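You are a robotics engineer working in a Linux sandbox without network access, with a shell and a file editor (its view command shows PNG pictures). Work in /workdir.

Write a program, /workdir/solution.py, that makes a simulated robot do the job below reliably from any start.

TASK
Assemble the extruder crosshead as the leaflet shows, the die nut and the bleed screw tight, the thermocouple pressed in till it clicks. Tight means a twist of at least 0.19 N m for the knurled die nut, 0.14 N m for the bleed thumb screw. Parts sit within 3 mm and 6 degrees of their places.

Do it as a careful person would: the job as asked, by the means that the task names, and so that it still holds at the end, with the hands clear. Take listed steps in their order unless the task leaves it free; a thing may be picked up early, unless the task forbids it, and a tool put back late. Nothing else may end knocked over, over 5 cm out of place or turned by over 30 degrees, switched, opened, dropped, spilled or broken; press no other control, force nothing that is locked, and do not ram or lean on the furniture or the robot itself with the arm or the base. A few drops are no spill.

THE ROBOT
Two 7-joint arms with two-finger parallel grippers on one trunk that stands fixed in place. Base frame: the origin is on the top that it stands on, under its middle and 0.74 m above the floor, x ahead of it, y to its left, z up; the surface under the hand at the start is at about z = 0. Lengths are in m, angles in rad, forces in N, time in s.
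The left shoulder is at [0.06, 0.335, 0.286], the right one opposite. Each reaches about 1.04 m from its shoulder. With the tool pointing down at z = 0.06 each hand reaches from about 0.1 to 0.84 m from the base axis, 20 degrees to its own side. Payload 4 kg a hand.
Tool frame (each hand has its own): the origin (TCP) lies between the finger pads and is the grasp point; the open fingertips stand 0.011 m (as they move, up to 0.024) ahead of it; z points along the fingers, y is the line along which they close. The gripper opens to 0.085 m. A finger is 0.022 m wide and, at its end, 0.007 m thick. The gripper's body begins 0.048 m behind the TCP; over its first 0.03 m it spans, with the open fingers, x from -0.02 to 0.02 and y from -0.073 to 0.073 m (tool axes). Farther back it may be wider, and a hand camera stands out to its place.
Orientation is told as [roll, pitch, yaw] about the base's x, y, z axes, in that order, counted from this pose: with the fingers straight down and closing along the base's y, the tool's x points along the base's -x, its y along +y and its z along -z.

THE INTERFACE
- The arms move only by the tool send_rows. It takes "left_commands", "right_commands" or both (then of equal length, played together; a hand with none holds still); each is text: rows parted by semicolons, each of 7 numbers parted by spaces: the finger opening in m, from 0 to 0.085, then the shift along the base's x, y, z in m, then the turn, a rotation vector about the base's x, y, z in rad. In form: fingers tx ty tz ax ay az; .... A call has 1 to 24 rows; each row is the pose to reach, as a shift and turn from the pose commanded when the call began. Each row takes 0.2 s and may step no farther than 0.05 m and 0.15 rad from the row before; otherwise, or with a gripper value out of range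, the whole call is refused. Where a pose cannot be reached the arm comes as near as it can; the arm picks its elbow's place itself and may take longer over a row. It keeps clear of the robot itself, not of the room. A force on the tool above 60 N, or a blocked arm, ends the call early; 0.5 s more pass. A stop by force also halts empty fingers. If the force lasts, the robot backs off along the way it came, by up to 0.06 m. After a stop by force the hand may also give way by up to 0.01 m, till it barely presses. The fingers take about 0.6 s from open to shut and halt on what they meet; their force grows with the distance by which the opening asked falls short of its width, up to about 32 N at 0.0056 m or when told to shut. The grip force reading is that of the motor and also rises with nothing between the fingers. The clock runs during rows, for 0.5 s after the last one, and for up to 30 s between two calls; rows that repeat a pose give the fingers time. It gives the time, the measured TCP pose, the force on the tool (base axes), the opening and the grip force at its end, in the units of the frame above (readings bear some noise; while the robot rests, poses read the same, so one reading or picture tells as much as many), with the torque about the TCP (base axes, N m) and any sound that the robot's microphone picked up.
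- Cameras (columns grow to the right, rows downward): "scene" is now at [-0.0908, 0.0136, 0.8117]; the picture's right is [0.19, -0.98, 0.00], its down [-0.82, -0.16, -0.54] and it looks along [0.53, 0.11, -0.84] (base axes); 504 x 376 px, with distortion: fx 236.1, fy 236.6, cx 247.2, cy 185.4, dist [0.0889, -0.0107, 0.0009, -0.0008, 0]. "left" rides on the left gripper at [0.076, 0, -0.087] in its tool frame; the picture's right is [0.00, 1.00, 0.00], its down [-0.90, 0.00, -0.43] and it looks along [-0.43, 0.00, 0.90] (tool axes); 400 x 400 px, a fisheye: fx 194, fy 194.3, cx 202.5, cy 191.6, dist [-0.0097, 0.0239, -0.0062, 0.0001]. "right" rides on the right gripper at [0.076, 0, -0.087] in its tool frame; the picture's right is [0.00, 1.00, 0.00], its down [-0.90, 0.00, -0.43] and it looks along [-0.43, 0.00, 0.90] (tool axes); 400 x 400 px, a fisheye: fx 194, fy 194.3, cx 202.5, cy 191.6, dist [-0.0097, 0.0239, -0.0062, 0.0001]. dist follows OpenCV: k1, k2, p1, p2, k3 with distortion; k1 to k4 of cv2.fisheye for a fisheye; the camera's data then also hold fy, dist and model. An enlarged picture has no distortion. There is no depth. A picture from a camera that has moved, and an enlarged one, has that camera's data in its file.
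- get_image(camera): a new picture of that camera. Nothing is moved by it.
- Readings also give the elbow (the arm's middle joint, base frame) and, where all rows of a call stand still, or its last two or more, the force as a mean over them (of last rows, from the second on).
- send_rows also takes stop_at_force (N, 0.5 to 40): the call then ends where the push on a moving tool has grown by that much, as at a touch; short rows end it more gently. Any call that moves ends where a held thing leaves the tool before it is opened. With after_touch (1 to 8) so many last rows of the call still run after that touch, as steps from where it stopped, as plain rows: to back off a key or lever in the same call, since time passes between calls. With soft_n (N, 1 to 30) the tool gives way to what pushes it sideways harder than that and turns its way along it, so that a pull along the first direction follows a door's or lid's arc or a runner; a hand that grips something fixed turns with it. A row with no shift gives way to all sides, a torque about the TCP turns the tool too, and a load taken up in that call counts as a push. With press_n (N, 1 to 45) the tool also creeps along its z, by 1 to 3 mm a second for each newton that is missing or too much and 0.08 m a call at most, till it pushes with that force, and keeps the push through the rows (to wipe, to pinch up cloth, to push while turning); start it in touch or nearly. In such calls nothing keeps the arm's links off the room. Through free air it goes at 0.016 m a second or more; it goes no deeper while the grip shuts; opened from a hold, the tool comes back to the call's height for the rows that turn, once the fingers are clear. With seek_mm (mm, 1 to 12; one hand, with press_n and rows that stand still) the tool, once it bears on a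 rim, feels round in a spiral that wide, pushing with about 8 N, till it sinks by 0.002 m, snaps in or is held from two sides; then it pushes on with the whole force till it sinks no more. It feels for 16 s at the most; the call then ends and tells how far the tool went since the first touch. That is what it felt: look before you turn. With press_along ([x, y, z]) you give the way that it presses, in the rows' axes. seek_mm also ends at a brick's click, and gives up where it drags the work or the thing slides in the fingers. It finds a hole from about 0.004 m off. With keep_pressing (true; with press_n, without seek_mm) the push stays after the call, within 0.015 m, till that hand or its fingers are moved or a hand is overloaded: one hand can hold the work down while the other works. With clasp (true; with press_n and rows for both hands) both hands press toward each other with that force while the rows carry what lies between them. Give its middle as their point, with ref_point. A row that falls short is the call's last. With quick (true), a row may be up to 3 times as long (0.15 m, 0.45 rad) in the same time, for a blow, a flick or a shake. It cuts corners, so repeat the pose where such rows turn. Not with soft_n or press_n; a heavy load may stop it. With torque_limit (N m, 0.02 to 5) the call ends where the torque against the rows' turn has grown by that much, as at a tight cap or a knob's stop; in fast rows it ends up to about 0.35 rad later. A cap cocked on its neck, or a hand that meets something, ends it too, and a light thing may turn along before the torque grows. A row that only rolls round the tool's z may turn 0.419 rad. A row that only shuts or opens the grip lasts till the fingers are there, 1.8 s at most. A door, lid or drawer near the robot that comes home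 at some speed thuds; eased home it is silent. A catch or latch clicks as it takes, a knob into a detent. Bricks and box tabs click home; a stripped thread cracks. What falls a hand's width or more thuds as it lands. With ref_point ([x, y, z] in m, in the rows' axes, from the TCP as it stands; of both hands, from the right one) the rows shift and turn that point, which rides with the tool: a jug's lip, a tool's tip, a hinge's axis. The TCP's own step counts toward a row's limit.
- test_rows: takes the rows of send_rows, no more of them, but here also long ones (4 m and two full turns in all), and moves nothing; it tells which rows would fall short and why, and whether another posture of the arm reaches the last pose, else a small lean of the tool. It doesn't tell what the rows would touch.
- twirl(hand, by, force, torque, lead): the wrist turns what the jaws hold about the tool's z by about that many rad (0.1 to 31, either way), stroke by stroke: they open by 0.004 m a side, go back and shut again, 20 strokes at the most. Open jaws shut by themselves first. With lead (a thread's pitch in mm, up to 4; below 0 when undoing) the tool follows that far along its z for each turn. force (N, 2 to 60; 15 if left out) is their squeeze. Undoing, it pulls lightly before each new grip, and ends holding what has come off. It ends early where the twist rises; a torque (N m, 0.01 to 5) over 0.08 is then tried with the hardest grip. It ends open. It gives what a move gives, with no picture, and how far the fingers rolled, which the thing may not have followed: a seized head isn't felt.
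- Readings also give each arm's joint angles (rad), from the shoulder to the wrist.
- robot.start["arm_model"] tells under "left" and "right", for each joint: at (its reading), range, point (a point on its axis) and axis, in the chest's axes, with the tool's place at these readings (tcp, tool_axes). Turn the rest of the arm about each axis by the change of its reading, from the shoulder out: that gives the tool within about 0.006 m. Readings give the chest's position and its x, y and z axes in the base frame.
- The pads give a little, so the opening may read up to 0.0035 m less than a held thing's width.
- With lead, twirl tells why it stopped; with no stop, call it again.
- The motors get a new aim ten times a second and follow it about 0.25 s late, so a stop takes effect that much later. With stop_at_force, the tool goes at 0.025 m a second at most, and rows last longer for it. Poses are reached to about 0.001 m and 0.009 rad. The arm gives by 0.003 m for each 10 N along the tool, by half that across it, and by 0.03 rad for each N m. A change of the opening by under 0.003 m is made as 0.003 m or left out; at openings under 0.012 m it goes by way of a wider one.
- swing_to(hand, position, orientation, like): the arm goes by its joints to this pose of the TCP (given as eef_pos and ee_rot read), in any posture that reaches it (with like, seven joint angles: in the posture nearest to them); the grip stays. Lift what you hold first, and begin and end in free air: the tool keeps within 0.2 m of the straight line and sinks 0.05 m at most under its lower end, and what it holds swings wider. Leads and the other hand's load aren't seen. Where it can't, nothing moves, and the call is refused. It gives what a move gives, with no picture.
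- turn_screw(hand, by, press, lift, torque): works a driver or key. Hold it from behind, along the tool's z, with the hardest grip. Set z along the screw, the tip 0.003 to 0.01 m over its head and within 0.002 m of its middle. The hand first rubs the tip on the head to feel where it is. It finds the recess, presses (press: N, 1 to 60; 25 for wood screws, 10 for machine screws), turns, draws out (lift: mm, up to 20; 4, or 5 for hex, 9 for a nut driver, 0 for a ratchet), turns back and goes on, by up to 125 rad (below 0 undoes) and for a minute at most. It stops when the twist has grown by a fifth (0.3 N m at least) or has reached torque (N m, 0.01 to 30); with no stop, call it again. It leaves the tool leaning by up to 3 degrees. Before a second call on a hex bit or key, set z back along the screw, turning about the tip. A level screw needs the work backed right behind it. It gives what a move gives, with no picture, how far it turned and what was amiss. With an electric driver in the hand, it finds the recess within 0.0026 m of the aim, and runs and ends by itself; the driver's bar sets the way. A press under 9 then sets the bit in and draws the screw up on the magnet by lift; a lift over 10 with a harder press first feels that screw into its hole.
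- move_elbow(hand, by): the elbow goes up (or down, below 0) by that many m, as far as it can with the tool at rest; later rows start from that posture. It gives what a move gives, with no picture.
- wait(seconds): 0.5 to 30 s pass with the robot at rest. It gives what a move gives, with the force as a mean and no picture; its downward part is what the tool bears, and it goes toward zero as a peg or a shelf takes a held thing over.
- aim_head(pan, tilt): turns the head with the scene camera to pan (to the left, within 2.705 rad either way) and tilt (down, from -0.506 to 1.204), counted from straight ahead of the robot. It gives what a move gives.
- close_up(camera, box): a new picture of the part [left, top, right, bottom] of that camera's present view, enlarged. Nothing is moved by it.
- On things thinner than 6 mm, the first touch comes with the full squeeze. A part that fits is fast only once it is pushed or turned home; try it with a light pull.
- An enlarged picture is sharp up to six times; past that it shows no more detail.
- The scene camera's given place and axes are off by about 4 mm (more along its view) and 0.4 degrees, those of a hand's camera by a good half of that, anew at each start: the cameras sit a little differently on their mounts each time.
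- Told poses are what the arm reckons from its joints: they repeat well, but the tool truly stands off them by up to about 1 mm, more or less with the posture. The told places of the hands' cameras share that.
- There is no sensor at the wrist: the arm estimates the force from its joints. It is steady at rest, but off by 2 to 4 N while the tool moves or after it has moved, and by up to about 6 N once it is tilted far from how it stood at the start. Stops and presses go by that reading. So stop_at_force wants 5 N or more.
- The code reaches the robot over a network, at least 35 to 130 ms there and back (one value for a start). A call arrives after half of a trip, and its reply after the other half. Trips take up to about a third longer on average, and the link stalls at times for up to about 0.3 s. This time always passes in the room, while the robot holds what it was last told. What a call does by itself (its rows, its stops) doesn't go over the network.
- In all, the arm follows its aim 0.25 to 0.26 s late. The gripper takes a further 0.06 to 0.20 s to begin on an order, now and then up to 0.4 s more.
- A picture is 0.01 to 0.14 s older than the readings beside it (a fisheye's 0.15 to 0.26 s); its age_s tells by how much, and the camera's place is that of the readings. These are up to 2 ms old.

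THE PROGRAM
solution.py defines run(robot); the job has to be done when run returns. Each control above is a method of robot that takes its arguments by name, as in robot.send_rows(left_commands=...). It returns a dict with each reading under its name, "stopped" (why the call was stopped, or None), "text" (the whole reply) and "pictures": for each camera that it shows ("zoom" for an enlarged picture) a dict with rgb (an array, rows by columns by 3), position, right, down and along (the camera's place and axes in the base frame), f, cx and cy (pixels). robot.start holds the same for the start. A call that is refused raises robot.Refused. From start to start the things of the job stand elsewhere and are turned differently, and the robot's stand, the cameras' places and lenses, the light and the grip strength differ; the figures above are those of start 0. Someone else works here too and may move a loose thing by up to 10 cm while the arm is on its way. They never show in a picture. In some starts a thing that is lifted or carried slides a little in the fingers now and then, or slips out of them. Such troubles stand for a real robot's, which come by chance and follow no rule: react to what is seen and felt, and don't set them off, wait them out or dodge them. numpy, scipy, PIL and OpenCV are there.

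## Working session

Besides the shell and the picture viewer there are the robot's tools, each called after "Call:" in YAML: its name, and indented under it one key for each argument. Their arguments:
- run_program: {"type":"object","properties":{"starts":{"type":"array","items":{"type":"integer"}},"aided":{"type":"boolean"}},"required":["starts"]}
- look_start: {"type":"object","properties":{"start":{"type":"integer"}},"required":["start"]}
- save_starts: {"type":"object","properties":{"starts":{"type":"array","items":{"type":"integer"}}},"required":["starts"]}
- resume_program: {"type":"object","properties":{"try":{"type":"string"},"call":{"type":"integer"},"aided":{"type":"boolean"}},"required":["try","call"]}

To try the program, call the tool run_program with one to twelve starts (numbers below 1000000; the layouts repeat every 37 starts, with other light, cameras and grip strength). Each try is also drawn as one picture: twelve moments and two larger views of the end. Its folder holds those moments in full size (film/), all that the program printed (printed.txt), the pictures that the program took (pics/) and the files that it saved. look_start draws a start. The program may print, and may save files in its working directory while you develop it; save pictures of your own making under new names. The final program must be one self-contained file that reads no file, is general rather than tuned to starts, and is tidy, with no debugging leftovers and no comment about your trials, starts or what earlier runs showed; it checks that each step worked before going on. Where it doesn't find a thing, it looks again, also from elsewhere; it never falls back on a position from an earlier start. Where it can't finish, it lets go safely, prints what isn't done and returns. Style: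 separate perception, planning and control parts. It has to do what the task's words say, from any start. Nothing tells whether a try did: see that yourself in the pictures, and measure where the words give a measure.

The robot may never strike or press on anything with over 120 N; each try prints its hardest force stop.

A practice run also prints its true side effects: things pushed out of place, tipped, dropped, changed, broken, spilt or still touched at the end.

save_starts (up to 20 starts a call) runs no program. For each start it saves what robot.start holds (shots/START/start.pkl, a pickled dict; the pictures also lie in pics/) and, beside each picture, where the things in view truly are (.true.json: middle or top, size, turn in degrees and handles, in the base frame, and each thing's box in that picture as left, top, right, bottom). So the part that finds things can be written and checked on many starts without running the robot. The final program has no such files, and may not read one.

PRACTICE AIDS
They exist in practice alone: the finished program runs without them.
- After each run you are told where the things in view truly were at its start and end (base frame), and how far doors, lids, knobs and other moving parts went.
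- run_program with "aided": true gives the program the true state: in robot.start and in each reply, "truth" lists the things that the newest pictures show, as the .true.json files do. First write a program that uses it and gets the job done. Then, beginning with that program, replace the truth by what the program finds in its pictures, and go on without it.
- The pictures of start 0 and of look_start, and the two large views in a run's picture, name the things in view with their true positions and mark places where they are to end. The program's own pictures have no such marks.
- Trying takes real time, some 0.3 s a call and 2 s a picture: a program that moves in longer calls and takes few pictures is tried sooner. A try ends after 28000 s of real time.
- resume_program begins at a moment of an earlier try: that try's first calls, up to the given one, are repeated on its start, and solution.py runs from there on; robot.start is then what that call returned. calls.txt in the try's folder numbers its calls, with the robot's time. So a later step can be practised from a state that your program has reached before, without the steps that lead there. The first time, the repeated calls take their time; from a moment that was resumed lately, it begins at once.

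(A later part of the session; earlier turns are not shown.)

```bash
cd /workdir; cat src/p4_scene.py src/p3_match.py
```

```text
# ======================================================================================
# Perception: the scene as it is known
# ======================================================================================

def calibrate(crosshead, views):
    """The crosshead's pose and the mounts of the hands' cameras, from lists of views of it by hand."""
    settled = [settle(view, crosshead, [], 4, 2.5 * MM, 0.03).body.pose for taken in views.values() for view in taken]
    pose = frame(np.median(settled, axis=0)[:3, 3], Rotation.from_matrix(np.array(settled)[:, :3, :3]).mean().as_matrix())

    def unpack(x):
        mounts = {hand: nudged(np.eye(4), twist) for hand, twist in zip(views, x[3:].reshape(-1, 6))}
        return crosshead.moved(nudged(pose, np.r_[x[:2], 0, 0, 0, x[2]])), mounts

    def arrange(x):
        body, mounts = unpack(x)
        return [(view, view.told @ mounts[hand], body) for hand in views for view in views[hand]]

    spread = [5 * MM, 5 * MM, 0.03] + ([2 * MM] * 3 + [0.004] * 3) * len(views)
    x, support = fit_edges(arrange, spread, reaches=(5, 4, 3, 2, 1, 0.5))
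    return (*unpack(x), support)


def head_mount(view, bodies):
    """The mount of the head's camera, from one view of the crosshead and the rack."""
    shift = settle(view, bodies[0], [], 0, 2 * MM, 0.03).body.middle - bodies[0].middle
    x, _ = fit_edges(lambda x: [(view, nudged(view.told, x), body) for body in bodies], [4 * MM] * 3 + [0.007] * 3,
                     reaches=(4, 3, 2, 1), start=np.r_[-shift @ view.told[:3, :3], 0, 0, 0])
    return nudged(np.eye(4), x)


class Scene:
    """The bench with all that has been found on it, and the cells of it that were seen."""

    def __init__(self, crosshead):
        self.crosshead, self.leaflet, self.loose, self.fitted = crosshead, None, [], {}
        self.cells = ground(np.arange(-0.61, 0.62, 0.02), np.arange(-0.32, 0.47, 0.02), 0).reshape(-1, 3)
        self.seen, self.levels = np.zeros(len(self.cells), bool), LOW_LEVELS

    @property
    def rack(self):
        return Body(RACK, self.crosshead.pose @ RACK_PLACE)

    @property
    def wall(self):
        return Body(WALL, self.crosshead.pose)

    def fixed(self):
        return [self.crosshead, self.rack, *self.fitted.values()]

    def things(self, without=None):
        return [body for body in (*self.fixed(), *self.loose) if body is not without]

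    def bulky(self):
        return [self.wall, self.leaflet or Body(LEAFLET_ZONE, self.crosshead.pose)]

    def screens(self, without=None):
        return [*self.things(without), *self.bulky()]

    def places(self):
        return placed(self.crosshead.pose, self.cells)

    def remoteness(self):
        """How far each cell is from the crosshead, counted in half widths of the bench's working area."""
        return np.hypot(self.cells[:, 0] / 0.5, self.cells[:, 1] / 0.28)

    def inset(self, points):
        """How far inside the bench's edge each point lies."""
        return (MAT.half - np.abs(local(self.crosshead.pose @ MAT.pose, points)))[..., :2].min(-1)

    def sunk(self, part, bodies=None):
        """How deep a part reaches into some bodies, by default the fixed ones."""
        return -Obstacles(bodies or self.fixed()).distance(part.skin(4 * MM), 0.01).min()

    def clashes(self, part):
        """Whether a part takes up the place of a known one."""
        return any(np.linalg.norm(known.middle - part.middle) < 0.01 or self.sunk(part, [known]) > 3 * MM
                   for known in self.loose if level_distance(known.middle, part.middle) < 0.09)

    def supports(self, part, slack):
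        """Whether there is something to bear a part, or a hole to stand in, within some distance."""
        if part.lowest < part.floor - MM:
            holes = placed(self.rack.pose, np.array(RACK_HOLES) * MM)
            return min(level_distance(hole, part.middle) for hole in holes) < slack + 6 * MM
        under = np.array([(*part.middle[:2], part.floor - MM)])
        return not part.floor or Obstacles([self.crosshead, self.rack]).distance(under, slack)[0] < slack

    def plausible(self, part):
        """Whether a part could rest where it is."""
        return self.supports(part, 3 * MM) and (part.lowest < part.floor - MM or self.sunk(part) < 7 * MM)

    def found(self, kind):
        """The loose parts that are the likeliest to be of a kind."""
        parts = sorted((part for part in self.loose if part.kind is kind), key=lambda part: -part.quality)
        return parts[:kind.count - [seat.kind for seat in self.fitted].count(kind)]

    def surplus(self, kind):
        """How many more parts of a kind seem to be there than the job has."""
        return [thing.kind for thing in (*self.loose, *self.fitted)].count(kind) - kind.count

    def missing(self):
        return [kind for kind in KINDS if self.surplus(kind) < 0]

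    def forget_doubtful(self):
        """Forgets the parts among which one must be mistaken."""
        self.loose = [part for part in self.loose if self.surplus(part.kind) <= 0]

    def exchange(self, old, new):
        self.loose = [new if part is old else part for part in self.loose]
        return new

    def update(self, view):
        """Checks the known parts against an enlarged picture, and adds those that it newly shows."""
        renamed = []
        for part in [part for part in self.loose if view.shows(view.project(part.middle))]:
            match = refined(view, part, self.screens(part), 0, 8 * MM)
            if match.in_sight > 0.7 and match.quality < min(0.25, part.quality / 3):
                self.loose.remove(part)
            elif match.in_sight > 0.8 and view.pixel_size(part.middle) < 0.7 * part.grain:
                self.loose.remove(part)
                renamed.append(match.body)
        self.add_parts(view)
        self.loose += [part for part in renamed if not self.clashes(part)]
        self.seen |= self.clear_in(view)

    def add_parts(self, view):
        """Looks for a part in each blob that nothing known explains."""
        sight = view.pose[:3, 2]
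        rays = view.rays(max(1.0, 1.5 * MM / view.pixel_size(view.eye - sight * view.eye[2] / min(sight[2], -0.3))))
        points = view.eye - rays * view.eye[2] / np.minimum(rays[..., 2:], -0.05)
        patch = Patch(view, view.eye + 0.02 * rays, self.screens())
        strange = (patch.plain < 2) & patch.open & (self.inset(points) > 0.02)
        for _ in range(30):
            depth = cv2.distanceTransform(np.pad(np.uint8(strange), 1), cv2.DIST_L2, 3)[1:-1, 1:-1]
            seed = np.unravel_index(depth.argmax(), depth.shape)
            if depth[seed] < 2.5:
                return
            part = self.part_on(view, rays[seed])
            explained = part and widened(looks_of(part, view.eye, rays)[1] >= 0, 2)
            if part:
                self.loose.append(part)
            if not (part and (explained & strange).any()):
                blobs = cv2.connectedComponents(np.uint8(strange))[1]
                explained = (blobs == blobs[seed]) & (np.linalg.norm(points - points[seed], axis=2) < 0.05)
            strange &= ~explained

    def part_on(self, view, ray):
        """The part that lies on a sight line, if there is one; a kind that is missing is the likelier."""
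        levels = [[part for part in hypotheses(view.eye, ray, *np.array(level) * MM) if self.supports(part, 0.02)]
                  for level in self.levels]
        matches = identify(view, levels, self.screens(), self.plausible)
        matches.sort(key=lambda match: -match.score * (1 if self.surplus(match.body.kind) < 0 else 0.75))
        for match in matches[:2]:
            if match.quality > 0.35 and match.score > 100 and match.in_sight > 0.6 and not self.clashes(match.body):
                return replace(match.body, grain=view.pixel_size(match.body.middle), quality=match.quality)
        return None

    def clear_in(self, view):
        """For each cell, whether a part on it would stand clear in a view."""
        spots = self.places()[:, None] + np.array([0.002, 0.03, 0.065])[:, None] * EZ
        clear = view.shows(view.project(spots), 12).all(1)
        for body, level in product((*view.robot, *self.bulky(), self.crosshead), range(3)):
            spot = spots[clear, level]
            clear[clear] = ~body.hides(view.eye + 1.15 * (spot - view.eye) if body.shape.printed else spot, view.eye)
        return clear

    def measure(self, view, part):
        """A loose part fitted to its edges in a close view, and the share of them that was found."""
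        others, sway = self.things(part), 0.003 if abs(part.axis[2]) > 0.999 else 0.03
        fits = [fit_body(view, guess, others, (3 * MM, 3 * MM, 0.5 * MM, sway, sway, 0.1))
                for guess in (part, refined(view, part, others, 12, 8 * MM).body)]
        resting = max(fits, key=lambda fit: fit[1])
        if self.sunk(part, others) < -2 * MM:
            return resting
        leaning = fit_body(view, resting[0], others, (3 * MM,) * 3 + (0.25,) * 3, (3, 3, 2, 2, 1.5, 1, 1, 0.5, 0.3))
        return leaning if leaning[1] > resting[1] + 0.12 else resting

    def sighted(self, view, part):
        """A loose part as it is found again, and measured, in a hand's view of its surroundings."""
        self.update(view)
        found = min((found for found in self.loose if found.kind is part.kind), default=None,
                    key=lambda found: level_distance(found.middle, part.middle))
        if not found or level_distance(found.middle, part.middle) > 0.04:
            raise Trouble(f"the {part.kind.name} is no longer where it was")
        measured, support = self.measure(view, found)
        return self.exchange(found, measured if support > 0.3 else found)

    def seated(self, view, seat, least=0.35):
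        """The part at a seat and its height over home, if a close view shows at least this share of its edges."""
        others = [part for place, part in self.fitted.items() if place is not seat]
        crosshead = measure_crosshead(view, self.crosshead, [seat.part(self.crosshead), *others])
        home = seat.part(crosshead)
        part, support = measure_seated(view, home, [crosshead, *others], (seat.clear + 3) * MM)
        return (part, (part.pose - home.pose)[2, 3]) if support > least else (None, np.inf)


def measure_held(view, part, tool, width, screens):
    """A held part fitted to its edges, and the share of them that was found. It counts as having slid
    between the pads only if that fits clearly better. Edges next to the pads are too dark to use."""
    screens = [*screens, Body(hand_shape(round(width / MM) - 4), tool)]
    slides = np.array(list(product(np.arange(-14, 14, 0.7) * MM, repeat=2))) @ tool[:3, [0, 2]].T
    agreement = Outline(view, part, screens, 0).agreement(shifted(part.pose, slides), 0.6 * MM)
    slide = slides[(agreement - 6 * agreement.max() * np.linalg.norm(slides, axis=1)).argmax()]
    kept, slid = (fit_body(view, guess, screens, (play, 0.7 * MM, play, 0.008, 0.004, 0.008),
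                           about=frame(part.middle, tool[:3, :3]))
                  for guess, play in ((part, 0.5 * MM), (part.moved(shifted(part.pose, slide)), 3 * MM)))
    return slid if slid[1] > kept[1] + 0.1 else kept


def measure_crosshead(view, crosshead, screens):
    """The crosshead as it appears from one posture of the arm, whose readings are a little off."""
    return fit_body(view, crosshead, screens, (MM, MM, 0.7 * MM, 0.002, 0.002, 0.003), (2, 1, 0.5))[0]


def measure_seated(view, part, screens, highest):
    """A part fitted to its edges anywhere between its seat and some height over it."""
    poses = shifted(part.pose, np.arange(0, highest, 0.7 * MM)[:, None] * EZ)
    risen = part.moved(poses[Outline(view, part, screens, 0).agreement(poses, 0.6 * MM).argmax()])
    spread = (0.4 * MM, 0.4 * MM, 2 * MM, 0.015, 0.015, 0.01)
    home, high = (fit_body(view, guess, screens, spread, (1.5, 1, 0.5, 0.3), guess.pose) for guess in (part, risen))
    return high if high[1] > home[1] + 0.05 else home


# ======================================================================================
# Perception: finding shapes by their colours
# ======================================================================================

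# Each material's tint against the mat's, as means and then spreads: first where the surface
# mirrors the bench, then where it mirrors the room above.
TINTS = {
    "steel": ((-0.33, 0.02, 0.02, 0.18, 0.06, 0.05), (0.58, 0.17, 0.15, 0.2, 0.03, 0.03)),
    "gunmetal": ((-0.57, 0.03, 0.05, 0.17, 0.04, 0.04), (0.48, 0.17, 0.16, 0.18, 0.03, 0.03)),
    "black": ((-1.29, -0.01, 0.05, 0.35, 0.06, 0.07), (-0.44, 0.11, 0.18, 0.24, 0.03, 0.05)),
    "hole": ((-1.21, 0.13, 0.11, 0.59, 0.06, 0.06), (-0.35, 0.18, 0.17, 0.69, 0.06, 0.1)),
    "ceramic": ((0.33, 0.17, 0.07, 0.2, 0.03, 0.03), (0.64, 0.19, 0.09, 0.15, 0.03, 0.03)),
    "brass": ((-0.58, 0.2, -0.34, 0.25, 0.08, 0.19), (0.29, 0.33, -0.41, 0.26, 0.07, 0.13)),
    "red": ((-0.41, 1.1, 0.02, 0.2, 0.25, 0.04), (0.04, 0.9, 0.08, 0.15, 0.23, 0.04)),
    "yellow": ((0.13, 0.34, -0.3, 0.15, 0.03, 0.07), (0.3, 0.33, -0.58, 0.15, 0.05, 0.19)),
    "copper": ((0.3, 0.46, -0.17, 0.35, 0.17, 0.11), (0.3, 0.46, -0.17, 0.35, 0.17, 0.11)),
    "blue": ((-0.8, -0.23, 0.35, 0.15, 0.09, 0.08), (-0.0, -0.21, 0.43, 0.33, 0.06, 0.03)),
    "cream": ((-0.02, 0.18, 0.03, 0.43, 0.04, 0.03), (0.72, 0.2, 0.07, 0.15, 0.03, 0.03)),
    "paper": ((0.47, 0.2, 0.1, 0.3, 0.03, 0.03), (0.46, 0.2, 0.1, 0.24, 0.03, 0.03)),
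    "wall": ((0.12, 0.12, 0.15, 0.25, 0.03, 0.03), (0.12, 0.12, 0.15, 0.25, 0.03, 0.03))}
MAT_SPREADS = ((0.13, 0.022, 0.022), (0.3, 0.035, 0.035))


def likelihood(tints, mean, spread):
    return (1 + (((tints - mean) / spread) ** 2).sum(-1) / 6) ** -4.5 / (14 * np.prod(spread))


def widened(mask, cells=1):
    return cv2.dilate(np.uint8(mask), np.ones((2 * cells + 1, 2 * cells + 1))) > 0


class Patch:
    """A grid of sight lines toward points, with the odds that each shows a material and not what is
    known to be there: the mat or one of the screens."""

    def __init__(self, view, points, screens):
        pixels, ranges = view.project(points), np.linalg.norm(points - view.eye, axis=2)
        self.view, self.rays, self.known = view, unit(points - view.eye), {}
        self.tints = tint(sample(view.smooth, pixels)) - view.mat
        self.plain = (0.8 * likelihood(self.tints, 0, MAT_SPREADS[0])
                      + 0.2 * likelihood(self.tints, (-0.25, 0, 0), MAT_SPREADS[1]) + 0.1)
        self.open, self.backed = view.shows(pixels), np.zeros(ranges.shape, bool)
        for body in (*view.robot, *screens):
            depths, looks = looks_of(body, view.eye, self.rays)
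            if body.shape.printed or body in view.robot:
                self.open &= ~widened(looks >= 0, 2)
                continue
            self.open &= depths > ranges - 15 * MM
            for material in np.unique(looks[looks >= 0] // 2):
                near = widened(looks // 2 == material)
                self.plain[near] += self.likelihood(2 * material, near) + self.likelihood(2 * material + 1, near)
                self.backed |= near

    def likelihood(self, look, where=Ellipsis):
        numbers = TINTS[MATERIALS[look // 2]][look % 2]
        return likelihood(self.tints[where], numbers[:3], numbers[3:])

    def odds(self, look):
        """Log odds for one look; a screen may hide what is sought, so it speaks less against it."""
        if look not in self.known:
            ratio = np.clip(self.likelihood(look) / self.plain, np.where(self.backed, 0.3, 0.08), 12)
            self.known[look] = np.float32(np.log(ratio) * self.open)
        return self.known[look]


def looks_of(body, eye, rays):
    """The range at which each of a grid of sight lines meets the body, and what it shows there: twice
    the material's number, plus one where the surface mirrors what is above; below zero for a miss."""
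    flat, toward = rays.reshape(-1, 3), body.middle - eye
    ranges, looks = np.full(len(flat), np.inf), np.full(len(flat), -1)
    near = np.flatnonzero(toward @ toward - (flat @ toward) ** 2 < body.shape.radius ** 2)
    if len(near):
        ranges[near], normals, materials = body.hit(eye, flat[near])
        looks[near] = 2 * materials + (flat[near, 2] > 2 * dot(flat[near], normals) * normals[:, 2])
    return ranges.reshape(rays.shape[:2]), looks.reshape(rays.shape[:2])


def square(view, centre, grain, half):
    """A square grid of points round a centre, facing the view's eye."""
    axes, steps = axes_along(centre - view.eye), np.arange(-half, half + 1) * grain
    return centre + steps[None, :, None] * axes[:, 0] + steps[:, None, None] * axes[:, 1]


@dataclass
class Match:
    body: Body
    score: float        # the odds summed over its silhouette, in mm²
    quality: float      # their mean over the part of the silhouette that is in sight
    in_sight: float     # that part's share


def slide_to_fit(view, guesses, screens, grain, slack):
    """Slides each of several bodies, all near one sight line, level to where its colours fit best.
    Returns the matches, the best first."""
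    centre, play = np.mean([body.middle for body in guesses], axis=0), int(slack / grain)
    distance, sight = np.linalg.norm(centre - view.eye), unit(centre - view.eye)
    towards = [body.middle - view.eye for body in guesses]
    halves = [int((1.05 * body.shape.radius + np.linalg.norm(np.cross(toward, sight))) * distance / (toward @ sight)
                  / grain) + 1 for body, toward in zip(guesses, towards)]
    mid = max(halves) + play
    points = square(view, centre, grain, mid)
    patch, matches = Patch(view, points, screens), []
    for body, toward, half in zip(guesses, towards, halves):
        window, wide = slice(mid - half, mid + half + 1), slice(mid - half - play, mid + half + play + 1)
        ranges, looks = looks_of(body, view.eye, patch.rays[window, window])
        if body.floor:
            looks[view.eye[2] + ranges * patch.rays[window, window, 2] < body.floor] = -1
        scores = sum(cv2.matchTemplate(patch.odds(look)[wide, wide], np.float32(looks == look), cv2.TM_CCORR)
                     for look in np.unique(looks[looks >= 0]))
        row, column = np.unravel_index(scores.argmax(), scores.shape)
        ray = toward + (points[mid - play + row, mid - play + column] - centre) * (toward @ sight) / distance
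        seen = patch.open[wide, wide][row:row + len(looks), column:column + len(looks)][looks >= 0]
        matches.append(Match(body.moved(shifted(body.pose, ray * toward[2] / ray[2] - toward)),
                             scores.max() * (grain / MM) ** 2, scores.max() / max(seen.sum(), 1), seen.mean()))
    return sorted(matches, key=lambda match: -match.score)


def spun(body, angles):
    """Copies of a body turned about the upright through its middle."""
    return [body.moved(turned(body.pose, turn(EZ, angle), body.middle)) for angle in angles]


def ground(xs, ys, z):
    """A level grid of points."""
    return np.stack([*np.meshgrid(xs, ys), np.full((len(ys), len(xs)), z)], -1)


def settle(view, body, screens, degrees, grain, slack):
    """The best match of a body that is turned by up to so many degrees from where it is thought to be."""
    angles = np.radians(np.linspace(-degrees, degrees, 9 if degrees else 1))
    return slide_to_fit(view, spun(body, angles), screens, grain, slack)[0]


def find_crosshead(view):
    """The crosshead, roughly, from a wide view: steel on a blue plate with the rack beside it."""
    points = ground(np.arange(0, 0.9, 0.005), np.arange(-0.6, 0.6, 0.005), 0.02)
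    patch = Patch(view, points, [])
    blue, steel = (cv2.blur(np.maximum(patch.odds(2 * MATERIALS.index(name) + 1), 0), (31, 31))
                   for name in ("blue", "steel"))
    promise, best = np.minimum(blue, steel), (0, None)
    for _ in range(3):
        seed = points[np.unravel_index(promise.argmax(), promise.shape)] * (1, 1, 0)
        promise[np.linalg.norm(points - seed, axis=2) < 0.18] = 0
        guesses = spun(Body(CROSSHEAD, frame(seed)), np.radians(range(0, 360, 12)))
        for match in slide_to_fit(view, guesses, [], 6 * MM, 0.1)[:4]:
            rack = settle(view, Body(RACK, match.body.pose @ RACK_PLACE), [], 0, 6 * MM, 0.04)
            if match.quality > 0.4 and match.score + max(rack.score, 0) > best[0]:
                best = match.score + max(rack.score, 0), match.body
    return best[1] and settle(view, best[1], [], 10, 3 * MM, 0.03).body


def find_leaflet(view, near, screens):
    """The match of the leaflet, which stands within a hand's breadth or two of a given pose."""
    rough = settle(view, Body(LEAFLET, near), screens, 28, 10 * MM, 0.2).body
    return settle(view, settle(view, rough, screens, 7, 6 * MM, 0.03).body, screens, 2, 4 * MM, 0.012)


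def hypotheses(eye, ray, underside, floor):
    """Every kind of part in every rest at one level, with its middle on a sight line."""
    for kind in KINDS:
        for rest in kind.rests():
            part = Part(kind.shape, shifted(rest, underside * EZ), kind, floor)
            if underside == floor or (part.axis[2] > 0.99 and kind.foot < 6.5 * MM):
                part = part.moved(shifted(part.pose, eye + ray * (part.middle[2] - eye[2]) / ray[2] - part.middle))
                yield from spun(part, np.radians(range(0, 360 if abs(part.axis[2]) < 0.99 else 1 if kind.round else 180,
                                                       30)))


def refined(view, part, screens, degrees=16, slack=5 * MM):
    """The best match of a part near where it is thought to be, as finely as the view allows."""
    grain = max(view.pixel_size(part.middle), part.shape.radius / 30)
    return settle(view, part, screens, 0 if part.kind.round and abs(part.axis[2]) > 0.99 else degrees, grain, slack)


def identify(view, levels, screens, plausible):
    """The matches that best explain one place in a view, out of lists of guesses by level; the best first."""
    best = {}
    for guesses in filter(None, levels):
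        for match in slide_to_fit(view, guesses, screens, 2 * MM, 0.03):
            key = match.body.kind, round(match.body.axis[2], 2), round(match.body.pose[2, 3], 3)
            if key not in best and match.score > 30 and plausible(match.body):
                best[key] = match
    matches = sorted(best.values(), key=lambda match: -match.score)
    return sorted((refined(view, match.body, screens) for match in matches[:6] if match.score > matches[0].score / 2),
                  key=lambda match: -match.score)
```

```bash
cd /workdir; cat src/p5_plan.py
```

```text
# ======================================================================================
# Planning: free space and routes
# ======================================================================================

LOOKOUT = 25 * MM       # clearances are told apart up to this
TRAVEL_ROOM = 14 * MM   # wanted all along a swing
TALLEST = 70 * MM       # swings stay above any loose part, be it known or not
JOINT_LEVERS = np.array([0.7, 0.7, 0.6, 0.6, 0.35, 0.35, 0.12])


def effort(start, end):
    """The cost of moving between postures."""
    change = np.abs(end - start)
    return 0.25 * change.max(-1) + 0.1 * change.sum(-1)


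class Space:
    """Where one arm may go while the other stands still."""

    def __init__(self, arm, things, bulky, other_arm, shunned=(), dead_ends=(), berth=8 * MM):
        self.arm, self.shunned, self.dead_ends = arm, shunned, dead_ends
        bodies = [*things, *bulky, *other_arm, TRUNK, HEAD]
        margins = [0] * len(things) + [berth] * len(bulky) + [15 * MM] * len(other_arm) + [4 * MM] * 2
        self.others = Obstacles(bodies, margins)
        self.with_column = Obstacles([*bodies, arm.column], margins + [8 * MM])

    def room(self, points, radii=0.0, own_column=True):
        """How far each point, or a ball round it, stays from everything."""
        gaps = (self.with_column if own_column else self.others).distance(points, LOOKOUT + np.max(radii))
        return np.minimum(np.minimum(gaps, points[..., 2]) - radii, LOOKOUT)

    def arm_room(self, joints):
        """How far the links stay from everything in each posture, the arm's own hand included."""
        places, rotation, _ = self.arm.forward(joints)
        balls, radii = self.arm.balls(places), self.arm.RADII
        hand = placed(frame(places[:, 7], rotation), np.array([(0, 0, -0.01), (0.04, 0, -0.1), (0.04, 0, -0.16)]))
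        to_itself = np.linalg.norm(hand[:, :, None] - balls[:, None, :6], axis=3).min((1, 2)) - 0.125
        return np.minimum.reduce([self.room(balls[:, :6], radii[:6], own_column=False).min(1),
                                  self.room(balls[:, 6:], radii[6:]).min(1), to_itself])

    def whole_room(self, joints, points):
        """The same with the hand and what it holds, given as points in the tool frame."""
        places, rotation, _ = self.arm.forward(joints)
        points = placed(frame(places[:, 7], rotation), points)
        return np.minimum(self.arm_room(joints), np.minimum(self.room(points), points[..., 2] - TALLEST).min(1))

    def passes(self, start, end, points):
        """Whether the straight way between two postures is clear; its ends may be in tighter places."""
        shares = np.linspace(0, 1, int(np.abs(end - start) @ JOINT_LEVERS / 0.03) + 3)
        rooms = self.whole_room(start + shares[:, None] * (end - start), points)
        travelled = shares * (np.abs(end - start) @ JOINT_LEVERS)
        eased = np.minimum(rooms[0] + 0.05 * travelled, rooms[-1] + 0.05 * travelled[::-1]) - 2 * MM
        return bool((rooms >= np.minimum(eased, TRAVEL_ROOM)).all())

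    def steps(self, joints, points, random):
        """Random postures near a given one, mostly higher, that have more room or room enough."""
        sizes = random.uniform(0.15, 1, (48, 1))
        raising = random.uniform(0, 1, (48, 1)) * (0, -joints[1], 0, 1 - joints[3], 0, 0, 0)
        stirs = sizes * (raising + random.normal(0, 0.3, (48, 7)))
        lifts = sizes[:20] * (0.22 * EZ + random.normal(0, 0.08, (20, 3)))
        lifted = self.arm.follow(joints + 0.5 * stirs[:20], shifted(self.arm.tool_pose(joints), lifts), 3)[0]
        found = np.vstack([joints, lifted, joints + stirs[20:]])
        rooms = self.whole_room(found, points)
        return found[self.arm.comfortable(found) & (rooms > min(rooms[0] + MM, TRAVEL_ROOM + 2 * MM))]

    def route(self, start, end, points):
        """Postures to swing through, one after the other, or None if no clear way is found.
        Clear ways branch out from both ends until two of them meet."""
        if self.passes(start, end, points):
            return [end]
        random, trees = np.random.default_rng(len(self.dead_ends)), ([[start]], [[end]])
        for side in (1, 0) * 120:
            growing, opposite = trees[side], trees[1 - side]
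            way, tips = growing[int(len(growing) * random.uniform() ** 0.5)], np.array([way[-1] for way in opposite])
            steps = self.steps(way[-1], points, random)
            heights = self.arm.forward(steps)[0][:, 7, 2]
            costs = effort(steps[:, None], tips).min(1) - heights.clip(0, 0.6) + random.uniform(0, 0.2, len(steps))
            for step in islice((step for step in steps[costs.argsort()[:4]] if self.passes(way[-1], step, points)), 1):
                growing.append([*way, step])
                for k in effort(step, tips).argsort()[:3]:
                    if self.passes(step, tips[k], points):
                        return self.shortened([*way, step, *opposite[k][::-1]][::1 - 2 * side], points)
        return None

    def shortened(self, way, points):
        """The postures of a way after its first, less those that it can do without."""
        if len(way) < 2:
            return []
        farthest = next((k for k in range(len(way) - 1, 1, -1) if self.passes(way[0], way[k], points)), 1)
        return [way[farthest], *self.shortened(way[farthest:], points)]

    def rolls(self, joints, tools, stroke, room):
        """Whether the arm stays clear as the tool rolls either way from each posture."""
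        ends = [self.arm.follow(joints, tools @ frame(axes=turn(EZ, angle)), 7) for angle in (-stroke, stroke)]
        return np.all([reached & (self.arm_room(rolled) > room) for rolled, reached in ends], axis=0)

    def mishaps(self, tools):
        """For each tool pose, how often something has gone wrong near it."""
        return sum((np.linalg.norm(tools[:, :3, 3] - pose[:3, 3], axis=1) < 0.03)
                   & (np.abs(tools[:, :3, :3] - pose[:3, :3]).max((1, 2)) < 0.35) for pose in self.shunned)

    def reaching(self, poses):
        """The postures that reach a stack of poses with the links clear: pose numbers, joints, costs."""
        numbers, joints, swivels = self.arm.postures(poses)
        if not len(numbers):
            return numbers, joints, swivels
        rooms = self.arm_room(joints)
        slack = np.minimum(joints - self.arm.low, self.arm.high - joints).min(1)
        costs = (0.5 * swivels ** 2 + 30 * (LOOKOUT - rooms).clip(0) + 2 * (0.4 - slack).clip(0)
                 + 2 * (0.5 - np.abs(joints[:, 5])).clip(0) + (0.8 - joints[:, 3]).clip(0) + (np.abs(joints[:, 2]) > 2))
        keep = rooms > 6 * MM
        return numbers[keep], joints[keep], costs[keep]


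# ======================================================================================
# Planning: grips, and the legs by which a part gets to its seat
# ======================================================================================

STEEPEST = np.radians(68)   # the most that the tool leans from the upright near the bench
STROKE = np.pi / 2          # how far the wrist rolls either way while it screws a part in
TAKING_GAP, LEAVING_GAP = 6 * MM, 4 * MM    # between each open pad and the part


@dataclass(eq=False)
class Grip:
    pose: np.ndarray    # of the tool, in the part's frame
    width: float
    cost: float = 0.0
    rough: bool = False     # the part may turn as the pads shut

    def tool_at(self, part, near):
        """The tool's pose with this grip on a part, spun about the part's axis to be near another pose."""
        spin = part.pose[:3, :3].T @ near[:3, :3] @ self.pose[:3, :3].T
        angle = np.arctan2(spin[1, 0] - spin[0, 1], spin[0, 0] + spin[1, 1])
        angle = angle if part.kind.round else np.pi * np.round(angle / np.pi)
        return part.pose @ frame(axes=turn(EZ, angle)) @ self.pose

    def opening(self, gap):
        return min(round((self.width + 2 * gap) / MM), round(WIDEST / MM))

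    def corners(self, gap):
        """The corners of the shut fingertips and of the open hand, in the part's frame."""
        return placed(self.pose, hand_corners(self.opening(0), self.opening(gap)))


@lru_cache(maxsize=None)
def grips(kind):
    """The ways in which the pads can hold a part across its axis, grouped by the fingers' pitch.
    At some pitches the hand's camera sees the part only end on, which counts against them."""
    found = defaultdict(list)
    heights, skin = np.arange(0, kind.height, 0.5 * MM) + 0.25 * MM, kind.shape.skin(4 * MM)
    for spin, stretches in ((0, kind.widths), (np.pi / 2, kind.depths))[:2 - kind.round]:
        widths = sum(width * MM * ((heights > low * MM) & (heights < high * MM)) for width, low, high in stretches)
        for pitch in range(-165, 181, 15):
            axes = turn(EZ, spin) @ turn(EY, np.radians(pitch)) @ FINGERS_DOWN
            _, across, along = (skin @ axes).T
            depths, step = ((8,), MM) if pitch % 180 == 0 else ((-6, -4, -2, 1, 4, 8), 3 * MM)
            # The fingertips reach `depth` mm past the point of the part's axis at `level`.
            for depth, level in product(depths, np.arange(-6 * MM, kind.height + 8 * MM, step)):
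                ahead, aside = (heights - level) * axes[2, 2] - depth * MM, np.abs((heights - level) * axes[2, 0])
                inset = np.minimum.reduce([-ahead, ahead + PAD_LENGTH, PAD_WIDTH / 2 - aside])
                width = widths[inset > -1.5 * MM].max(initial=0)
                contact = 0.5 * MM * np.sum((inset > 0) & (widths == width))
                inside = level * axes[2, 2] + depth * MM - along
                among_links = (inside > PAD_LENGTH) & (np.abs(across) > min(width / 2 + MM, 10 * MM))
                if width and contact >= 5 * MM and not among_links.any() and inside.max() < 55 * MM:
                    cost = (100 * max(0, 16 * MM - contact) + 0.5 * (width < widths.max() - 3 * MM)
                            + 0.02 * (8 - depth) + 8 * max(0, inside.max() - 22 * MM) + 0.6 * (pitch in (30, 45)))
                    pose = frame(level * EZ + (depth * MM - tip_reach(width)) * axes[:, 2], axes)
                    found[pitch, spin].append(Grip(pose, width, cost))
    return tuple(map(tuple, found.values()))


def pinches(part):
    """Rough grips for moving a part as it lies: the pads shut level, end to end or askew."""
    groups, skin = [], part.skin(3 * MM)
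    heading, top = np.arctan2(part.axis[1], part.axis[0]), skin[:, 2].max()
    for skew, side, lean in product((90, 0, 25, -25, 45, -45), (0, 180), np.radians((0, 20, -20, 35, -35, 50, -50))):
        level = turn(EZ, heading + np.radians(skew + side))
        axes, group = level @ turn(EY, lean) @ FINGERS_DOWN, []
        height = max(part.lowest + 2.5 * MM, top - 25 * MM) + PAD_WIDTH / 2 * abs(np.sin(lean))
        for aside in np.array([0, 4, -4, 8, -8, 14, -14]) * MM:
            tips = np.r_[part.middle[:2], height] + aside * level[:, 0]
            x, y, z = ((skin - tips) @ axes).T
            touched, swept = ((np.abs(x) < PAD_WIDTH / 2 + margin) & (z < margin) for margin in (-2 * MM, 3 * MM))
            width = np.ptp(y[swept]) if touched.any() else np.inf
            if width < WIDEST - 8 * MM and np.ptp(y[touched]) > (width - 2 * MM if skew == 90 else width / 2):
                reach = tip_reach(width if skew == 90 else 0)
                tool = frame(tips + axes @ (0, y[swept].max() - width / 2, -reach), axes)
                group.append(Grip(inverse(part.pose) @ tool, width, 1 + 0.01 * (abs(skew) % 90) + 40 * abs(aside), True))
        groups += [tuple(group)] * bool(group)
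    return tuple(groups)


def upright(part):
    """A round part stood straight on the middle of its underside."""
    return part.moved(frame(part.pose[:3, 3]))


def turning_grip(kind):
    """The grip from above on a part's head."""
    width, low, _ = np.array(kind.widths[-1]) * MM
    return Grip(frame((max(low + MM, kind.height - 18 * MM) + tip_reach(width)) * EZ, FINGERS_DOWN), width)


def pushing_grip(kind):
    """Shut fingers, just over a part's top."""
    return Grip(frame((kind.height + 4 * MM + tip_reach(0)) * EZ, FINGERS_DOWN), 0)


@dataclass(eq=False)
class Stop:
    """How one hand gets at a part: down from a hover to the tool's pose, and back the same way."""
    tool: np.ndarray
    hover: np.ndarray
    joints: np.ndarray  # at the hover
    cost: float

    @property
    def way(self):
        return unit((self.hover - self.tool)[:3, 3])


@dataclass(eq=False)
class Station:
    """A pose of a part at which a hand may take or leave it; a round part may be spun about its axis."""
    part: Part
    spaces: dict
    gap: float              # between each open pad and the part
    rise: float = 0.1       # from the part's pose to the hover
    enclosed: bool = False  # the part can only come and go along its axis
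    stroke: float = 0.0     # how far the tool has to be free to roll either way
    leeway: float = 0.0     # given up of the clearance that the fingers should have

    def __post_init__(self):
        spins = np.radians(range(0, 360, 15 if self.part.kind.round else 180))
        self.frames, self.itself, self.known = self.part.pose @ frame(axes=turn(EZ, spins)), Obstacles([self.part]), {}

    def leaning(self, grip):
        """For each spin, the cost of how the tool would lean with this grip."""
        roll, down = grip.pose[:3, 1:3].T @ self.frames[:, 2, :3].T
        lean = np.arccos(np.clip(-down, -1, 1))
        return np.where((lean < STEEPEST) & (np.abs(roll) < 0.55), 0.9 * lean ** 1.5 + 2 * np.abs(roll), np.inf)

    def costs(self, group):
        """For each of some like grips and each spin, the cost of leaning and of tight corners."""
        if group not in self.known:
            costs = np.tile(self.leaning(group[0]), (len(group), 1))
            usable = np.isfinite(costs[0])
            corners = placed(self.frames[usable], np.array([grip.corners(self.gap) for grip in group])[:, None])
            rooms = np.minimum(self.spaces["left"].others.distance(corners, 4 * MM), corners[..., 2]).min(2)
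            costs[:, usable] += np.where(rooms + self.leeway > 1.4 * MM, 150 * (4 * MM - rooms), np.inf)
            self.known[group] = costs
        return self.known[group]

    def stops(self, hand, grip):
        """The ways in which a hand can use a grip here."""
        if (hand, grip) not in self.known:
            tools = self.frames @ grip.pose
            ways = [np.tile(self.part.axis if self.enclosed else EZ, (len(tools), 1))]
            if not self.enclosed and (tools[:, 2, 2] > -0.99).any():
                ways.append(unit(0.15 * EZ - tools[:, :3, 2]))
            found = (self.stops_along(self.spaces[hand], grip, tools, way) for way in ways)
            self.known[hand, grip] = next((stops for stops in found if stops), [])
        return self.known[hand, grip]

    def handiest(self, hand, grip, joints, weight=1.0):
        """The stops, first those that are cheap and near a posture."""
        return sorted(self.stops(hand, grip), key=lambda stop: stop.cost + weight * effort(joints, stop.joints))

    def usable(self, joints, more_grips=()):
        """Whether some hand can get at the part here."""
        return bool(best_leg(self, self, joints, more_grips=more_grips))

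    def crowding(self, space, grip, tool, way):
        """The cost of how near the hand and its load come to things between a tool pose and its hover."""
        points, load = hand_points(grip.opening(self.gap)), local(grip.pose, self.part.shape.skin(6 * MM))
        path = shifted(tool, np.array([0, 0.12, 0.3, 0.5, 0.75, 1])[:, None] * self.rise * way)
        swept = placed(path[:2], points)
        if min(space.room(swept).min(), self.itself.distance(swept, 2 * MM).min()) + self.leeway < MM:
            return np.inf
        rolled = tool @ frame(axes=turn(EZ, self.stroke * np.array([-1, -0.5, 0.5, 1])))
        hand_rooms = space.room(placed(np.vstack([rolled, path[2:]]) if self.stroke else path[2:], points)).min(1)
        load_rooms = space.room(placed(path[-1 if self.enclosed else 1:], load)).min(1)
        if hand_rooms.min() + self.leeway < 2 * MM or min(hand_rooms[-1], load_rooms[-1]) + self.leeway < 8 * MM:
            return np.inf
        resting = placed(tool, load)
        if load_rooms.min() < min(space.room(resting[resting[:, 2] > 4 * MM]).min(), 2 * MM) - MM:
            return np.inf
        return 80 * max(0, 10 * MM - min(space.room(swept[0, swept[0, :, 2] > 12 * MM]).min(), hand_rooms.min()))

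    def stops_along(self, space, grip, tools, ways):
        costs = self.costs((grip,))[0] + 2.5 * space.mishaps(tools)
        tools, ways, costs = (values[np.isfinite(costs)] for values in (tools, ways, costs))
        spins, joints, strains = space.reaching(tools)
        for spin in np.unique(spins):
            costs[spin] += self.crowding(space, grip, tools[spin], ways[spin])
        costs = costs[spins] + strains + self.stroke * (np.abs(joints[:, 6]) - 0.6).clip(0)
        order = np.argsort(costs)[:min(80, np.isfinite(costs).sum())]
        if not len(order):
            return []
        spins, joints, costs, hovers = spins[order], joints[order], costs[order], shifted(tools, self.rise * ways)
        above, reached = space.arm.follow(joints, hovers[spins], 4)
        reached &= (space.arm_room(above) > 10 * MM) & (np.abs(above - joints).max(1) < 0.9)
        costs += 3 * sum(np.abs(above - posture)[:, :4].max(1) < 0.5 for posture in space.dead_ends)
        if self.stroke:
            reached &= space.rolls(joints, tools[spins], self.stroke, 20 * MM)
        return [Stop(tools[spin], hovers[spin], posture, cost)
                for spin, posture, cost in zip(spins[reached], above[reached], costs[reached])]


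@dataclass(eq=False)
class Leg:
    """One hand takes a part at one station and leaves it at the next."""
    hand: str
    grip: Grip
    pick: Stop
    target: Station
    cost: float


def best_leg(source, target, joints, patience=6, more_grips=()):
    """The cheapest leg between two stations for arms that stand in the given postures, or None."""
    def bound(group):
        return source.leaning(group[0]).min() + target.leaning(group[0]).min() + min(grip.cost for grip in group)

    best = None
    for group in sorted(grips(source.part.kind) + more_grips, key=bound):
        if bound(group) + 1.2 >= (best.cost if best else np.inf):
            break
        bounds = source.costs(group).min(1) + target.costs(group).min(1) + [grip.cost for grip in group]
        for number, hand in product(np.argsort(bounds)[:min(patience, np.isfinite(bounds).sum())], joints):
            grip = group[number]
            picks = not (best and best.grip in group and best.grip is not grip) and source.stops(hand, grip)
            places = picks and target.stops(hand, grip)
            if places:
                here, there = (np.array([stop.joints for stop in stops]) for stops in (picks, places))
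                onward = (effort(here[:, None], there) + [stop.cost for stop in places]).min(1)
                costs = grip.cost + effort(joints[hand], here) + [stop.cost for stop in picks] + onward
                if not best or costs.min() < best.cost:
                    best = Leg(hand, grip, picks[costs.argmin()], target, costs.min())
    return best


def first_leg(source, seat, rests, joints):
    """The first leg from a part's place to its seat; by way of rests on the bench if one leg is too awkward."""
    @lru_cache(maxsize=None)
    def plan(start, legs):
        if legs == 1:
            leg = best_leg(start, seat, joints)
            return leg and (leg.cost, leg)
        plans = []
        for rest in rests():
            onward = rest is not start and plan(rest, legs - 1)
            leg = onward and best_leg(start, rest, joints, patience=2)
            if leg:
                plans.append((leg.cost + onward[0], leg))
            if len(plans) == 3:
                break
        return min(plans, key=lambda found: found[0], default=None)

    best = plan(source, 1)
    if best or (source.usable(joints) and seat.usable(joints)):
        for legs in (2, 3):
            if not best or best[0] > 7 * (legs - 1):
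                best = min(filter(None, (best, plan(source, legs))), key=lambda found: found[0], default=None)
```

```bash
cd /workdir; cat src/p6_planner.py; cat dev/rp.py dev/pl.py dev/t8.py; cat dev/t45.py
```

```text
@dataclass(eq=False)
class Outlook:
    """A place for a hand's camera."""
    camera: np.ndarray
    joints: np.ndarray
    cost: float


class Planner:
    """Plans for either hand in the scene as it is known, with the other hand parked."""

    def __init__(self, arms, scene):
        self.arms, self.scene = arms, scene
        self.shunned = []                   # the tool poses at which something went wrong
        self.dead_ends = defaultdict(list)  # for each hand, the postures to which no way was found
        self.stands = [TRUNK, *(arm.column for arm in arms.values())]

    def space(self, hand, other_joints, without=None):
        other_arm = self.arms[other(hand)].bodies(other_joints, WIDEST)
        return Space(self.arms[hand], self.scene.things(without), self.scene.bulky(), other_arm,
                     self.shunned, self.dead_ends[hand])

    def parked(self, hand, joints):
        """A high posture out of the head's view; it leans outward once the other arm has been short of room."""
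        outward = np.sign(self.arms[hand].shoulder[1] * self.arms[hand].axes[0, 2])
        leans = (0.4, 0.1, -0.3) if self.dead_ends[other(hand)] else (-0.3, 0.1)
        choice = np.array([(outward * bearing, lean, 0, 1 - lean, 0, 1.5, np.clip(joints[hand][6], -2.8, 2.8))
                           for bearing in (0.7, 0.35, 0, -0.3) for lean in leans])
        rooms = Space(self.arms[hand], [], self.scene.bulky(), [], berth=0.04).whole_room(choice, hand_points(85))
        return choice[rooms.round(3).argmax()]

    def spaces(self, joints, without=None):
        return {hand: self.space(hand, self.parked(other(hand), joints), without) for hand in HANDS}

    def at_part(self, part, joints):
        """The station at which a loose part is taken."""
        in_hole = part.axis[2] > 0.9 and self.scene.sunk(part) > 2 * MM
        return Station(part, self.spaces(joints, part), TAKING_GAP, enclosed=in_hole)

    def at_seat(self, seat, spaces):
        part = seat.part(self.scene.crosshead)
        return Station(part, spaces, LEAVING_GAP, max(seat.clear * MM + 0.03, 0.1 - part.pose[2, 3]), enclosed=True)

    def at_rests(self, kind, spaces, without=None):
        """Stations at which a part may be set down on the bench."""
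        poses = [frame(spot, turn(EZ, yaw)) @ rest for spot in self.free_spots(without) for rest in kind.steady_rests()
                 for yaw in np.radians(range(0, 360, 360 if kind.round and abs(rest[2, 2]) > 0.99 else 45))]
        return [Station(Part(kind.shape, pose, kind), spaces, TAKING_GAP) for pose in poses]

    def free_spots(self, without):
        """A few places on the bench, seen to be empty, that suit both hands."""
        spots = self.scene.places()[self.scene.seen]
        room = Obstacles([*self.scene.screens(without), *self.stands]).distance(spots + 0.02 * EZ, 0.12)
        stretch = np.array([np.linalg.norm((spots - arm.shoulder)[:, :2], axis=1) for arm in self.arms.values()])
        merit = 2 * room - (np.abs(stretch - 0.47) - 0.08).clip(0).sum(0)
        merit[(room < 0.05) | (self.scene.inset(spots) < 0.08)] = -np.inf
        chosen = []
        while len(chosen) < 3 and np.isfinite(merit.max()):
            chosen.append(spots[merit.argmax()])
            merit[np.linalg.norm(spots - chosen[-1], axis=1) < 0.12] = -np.inf
        return chosen

    def leg(self, part, seat, joints):
        """The next leg that brings a part toward its seat, or None."""
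        source = self.at_part(part, joints)
        rests = lru_cache(lambda: self.at_rests(part.kind, source.spaces, part))
        return first_leg(source, self.at_seat(seat, source.spaces), rests, joints)

    def shifting(self, part, joints):
        """A leg that takes a part to a free place as it lies, if need be with a rough grip; or None."""
        source, rough = self.at_part(part, joints), pinches(part)
        if not source.usable(joints, rough):
            return None
        rest = shifted(part.pose, -np.r_[part.middle[:2], part.lowest])
        places = (replace(part, pose=frame(spot, turn(EZ, yaw)) @ rest, floor=0.0)
                  for spot in self.free_spots(None) for yaw in np.radians(range(0, 360, 45)))
        legs = (best_leg(source, Station(place, source.spaces, TAKING_GAP), joints, 3, rough) for place in places)
        return min(islice(filter(None, legs), 6), key=lambda leg: leg.cost, default=None)

    def clearing(self, part, seat, joints):
        """For a part that has no way to its seat: it or a part in its way, and a leg to a free place; or None."""
        station = self.at_seat(seat, self.spaces(joints, part))
        crowded = (part if station.usable(joints) else station.part).middle
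        for near in sorted(self.scene.loose, key=lambda near: level_distance(near.middle, crowded)):
            if level_distance(near.middle, crowded) < 0.13 and (leg := self.shifting(near, joints)):
                return near, leg
        return None

    def from_above(self, part, grip, stroke, joints):
        """The best hand and stop for a grip on a part at its seat, with room to roll the tool by a stroke."""
        station = Station(part, self.spaces(joints, part), TAKING_GAP, 0.09, True, stroke)
        ways = [(hand, stop) for hand in HANDS for stop in station.stops(hand, grip)]
        if not ways:
            raise Trouble(f"neither hand can get over the {part.kind.name}")
        return min(ways, key=lambda way: way[1].cost + effort(joints[way[0]], way[1].joints))

    def outlooks(self, hand, target, distance, joints):
        """Places from which a hand's camera has a clear sight of a point, the handiest first."""
        arm, space = self.arms[hand], self.spaces(joints)[hand]
        cameras = []
        for bearing, dip in product(np.radians(range(0, 360, 20)), np.radians((85, 65, 50, 35))):
            along = np.array([np.cos(dip) * np.cos(bearing), np.cos(dip) * np.sin(bearing), -np.sin(dip)])
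            right = np.array([-np.sin(bearing), np.cos(bearing), 0])
            cameras.append(frame(target - distance * along, np.c_[right, np.cross(along, right), along]))
        tools = np.array(cameras) @ inverse(HAND_CAMERA)
        numbers, postures, costs = space.reaching(tools)
        costs = costs + effort(joints[hand], postures) + 2 * (0.9 + np.array(cameras)[numbers, 2, 2]).clip(0)
        points = placed(tools, hand_points(85))
        free = (space.room(points).min(1) > 20 * MM) & (points[..., 2].min(1) > 0.11)
        screens = [*self.scene.bulky(), *self.stands]
        around = target + 0.025 * np.array([EX, -EX, EY, -EY, EZ])
        for k in np.argsort(costs):
            if free[numbers[k]]:
                free[numbers[k]], camera = False, cameras[numbers[k]]
                if not any(body.hides(around, camera[:3, 3]).any() for body in screens):
                    yield Outlook(camera, arm.follow(postures[k], tools[numbers[k]])[0][0], costs[k])
"""recorded runs: Run(dir).view(n) etc."""
from pl import *
class Run:
    def __init__(s,name):
        s.d=rundir(name); f=open(s.d+'/replies.pkl','rb'); s.R=[]
        while 1:
            try: s.R.append(pickle.load(f))
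            except EOFError: break
        s.calls=[r for r in s.R if isinstance(r[2],dict)]
        files=sorted((f for f in glob.glob(s.d+'/pics/*.png') if not os.path.basename(f).startswith('000')),key=lambda f:int(os.path.basename(f).split('_')[0])); s.files={}
        for i,(n,k,r) in enumerate(s.calls):
            if i and r.get('pictures'):
                for c in r['pictures']: s.files[i,c]=files.pop(0)
        S=s.calls[0][2]; s.arms={h:Arm(S['arm_model'][h],np.array(S['chest position'])) for h in HANDS}
    def reply(s,i):
        r=dict(s.calls[i][2]); r['pictures']={c:{**p,'rgb':np.ascontiguousarray(cv2.imread(s.files[i,c] if i else f'{s.d}/pics/000_{c}.png')[...,::-1])} for c,p in (r.get('pictures') or {}).items()}; return r
    def rig(s,i):
        class R: start=s.reply(0)
        g=Rig(R)
        for n,k,r in s.calls[1:i+1]: g.readings.update(r)
        return g
    def state(s,i):
        fs=[(int(f.split('_')[-1][:-4]),f) for f in glob.glob(s.d+'/state_*.pkl')]; st=pickle.load(open(max(f for f in fs if f[0]<=i)[1],'rb'))
        mk=lambda k,P,g=np.inf,q=0,f=0.:Part(KINDS[k].shape,P,KINDS[k],f,g,q)
        sc=Scene(Body(CROSSHEAD,st['X'])); sc.leaflet=st['L'] is not None and Body(LEAFLET,st['L']) or None; sc.seen=st['seen']
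        sc.loose=[mk(*p) for p in st['loose']]; sc.fitted={SEATS[k]:mk(KINDS.index(SEATS[k].kind),P) for k,P in st['fitted']}; sc.mounts=st['mounts']; sc.hold=st['hold']
        return sc,Planner(s.arms,sc),s.rig(i).joints
    def view(s,i):
        k=s.calls[i][1]; g=s.rig(i)
        try: m=s.state(i)[0].mounts[k['camera']]
        except ValueError: m=np.eye(4)
        return View(list(s.reply(i)['pictures'].values())[0],m,g.bodies())
    def truth(s,i): return [truepart(t) for t in s.calls[i][2].get('truth',[]) if t['name']!='leaflet']
def sheet(ims,cols=4,size=330,out='/workdir/pics/m.png'):
    ims=[cv2.resize(i,(size,size*i.shape[0]//i.shape[1]),interpolation=cv2.INTER_AREA) for i in ims]; h=max(i.shape[0] for i in ims)
    ims=[np.pad(i,((0,h-i.shape[0]),(0,0),(0,0))) for i in ims]; ims+=[0*ims[0]]*(-len(ims)%cols)
    cv2.imwrite(out,np.vstack([np.hstack(ims[i:i+cols]) for i in range(0,len(ims),cols)]))
def label(im,t): im=np.ascontiguousarray(im); cv2.putText(im,str(t),(4,18),0,.6,(0,255,255),2); return im
def show(p): return '%s%s t%d q%.2f'%(p.kind.name.split()[-1][:4],(p.middle*1000).round().astype(int),np.degrees(np.arccos(np.clip(p.axis[2],-1,1))),p.quality)
if __name__=='__main__':
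    r=Run(sys.argv[1]); sheet([label(r.view(int(i)).rgb[...,::-1],i) for i in sys.argv[2:]],min(4,len(sys.argv)-2))
from dv import *
def setup(n,X=None):
    S,T=shot(n); arms={h:Arm(S['arm_model'][h],np.array(S['chest position'])) for h in HANDS}
    if X is None:
        g=glob.glob(f'/workdir/runs/*_start{n}/bench.pkl'); X=pickle.load(open(g[0],'rb'))[0] if g else pickle.load(open('/workdir/dev/bench0.pkl','rb'))[n][0]
    sc=Scene(Body(CROSSHEAD,X)); sc.seen[:]=True; sc.leaflet=trueleaf(T); sc.loose=[truepart(t) for t in T if t['name']!='leaflet']
    pl=Planner(arms,sc); J={h:np.array(S[h+'_joint angles']) for h in HANDS}; J={h:pl.parked(h,J) for h in HANDS}
    return sc,pl,J
def upto(sc,k):
    for seat in SEATS[:k]:
        f=sc.found(seat.kind)
        if f: sc.loose.remove(f[0])
        sc.fitted[seat]=seat.part(sc.crosshead)
def gs(g): return 'p%.0f w%.0f tip(%.0f,%.0f) c%.2f'%(np.degrees(np.arctan2(-g.pose[0,2]-g.pose[1,2],-g.pose[2,2])),g.width*1000,*((g.pose[:3,3]+tip_reach(g.width)*g.pose[:3,2])[[0,2]]*1000),g.cost)
from pl import *
for n in map(int,sys.argv[1:]):
    sc,pl,J=setup(n); out=[]; t0=time.time()
    for seat in SEATS:
        s=''
        for _ in range(4):
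            t=time.time(); leg=None
            for p in sorted(sc.found(seat.kind),key=lambda p:level_distance(p.middle,sc.crosshead.middle)):
                leg=pl.leg(p,seat,J)
                if leg: break
            if not leg: s+='NONE(%.0fs sunk%.1f)'%(time.time()-t,sc.sunk(p)*1000); break
            pit=np.degrees(np.arccos(np.clip(-leg.grip.pose[2,2],-1,1)))
            s+='%s%s%.1f'%(leg.hand[0],'[p%.0f]'%pit if pit>1 else '',leg.cost)+('(%.0fs)'%(time.time()-t) if time.time()-t>2 else '')
            sc.loose.remove(p); J[leg.hand]=leg.target.handiest(leg.hand,leg.grip,leg.pick.joints)[0].joints; J[other(leg.hand)]=pl.parked(other(leg.hand),J)
            if leg.target.enclosed: break
            sc.loose.append(leg.target.part); s+='>'
        sc.fitted[seat]=seat.part(sc.crosshead)
        if seat.twist or seat.push:
            try: h,st=pl.from_above(sc.fitted[seat],(turning_grip if seat.twist else pushing_grip)(seat.kind),STROKE*(seat.twist>0),J); s+='+%s%.1f'%(h[0],st.cost)
            except Trouble: s+='+NONE'
        out.append(seat.kind.name.split()[-1][:3]+':'+s)
    print(n,'%.0fs'%(time.time()-t0),' '.join(out),flush=True)
from rp import *
A=np.zeros((3,3));b=np.zeros(3); V=[]
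R={n:Run(n) for n in('013_start3','013_start12')}
for name,i,px in (('013_start3',246,(343,163)),('013_start3',288,(349,203)),('013_start3',1538,(224,313)),('013_start12',52,(354,315)),('013_start12',187,(286,150))):
    v=R[name].view(i); d=unit(np.r_[(np.array(px)-v.centre)/v.focal,1]@v.pose[:3,:3].T); M=np.eye(3)-np.outer(d,d); A+=M; b+=M@v.eye; V.append(v)
c=np.linalg.solve(A,b); print(c, 'flange r', 39*V[4].pixel_size(c)*np.cos(angle_between(c-V[4].eye,V[4].pose[:3,2])))
import re
L=open(R['013_start12'].d+'/log.txt').read().split('\n'); i=int(re.search(r'#(\d+)',L[705]).group(1)); g=R['013_start12'].rig(i); t=g.tool('left')
pts=placed(t,hand_points(85)); d=Obstacles([TRUNK]).distance(pts,.2); print('gap',d.min(),pts[d.argmin()],local(t,pts[d.argmin()])); d=Obstacles([HEAD]).distance(pts,.2); print('head gap',d.min(),pts[d.argmin()],g.readings['head pan, tilt'],R['013_start12'].calls[i][1])
print([ (round(r.calls[i][2]['head pan, tilt'][0],2),np.round(r.calls[i][2]['pictures']['scene']['position'],3)) for r in R.values() for i in range(60) if r.calls[i][2].get('pictures',{}).get('scene')])
```

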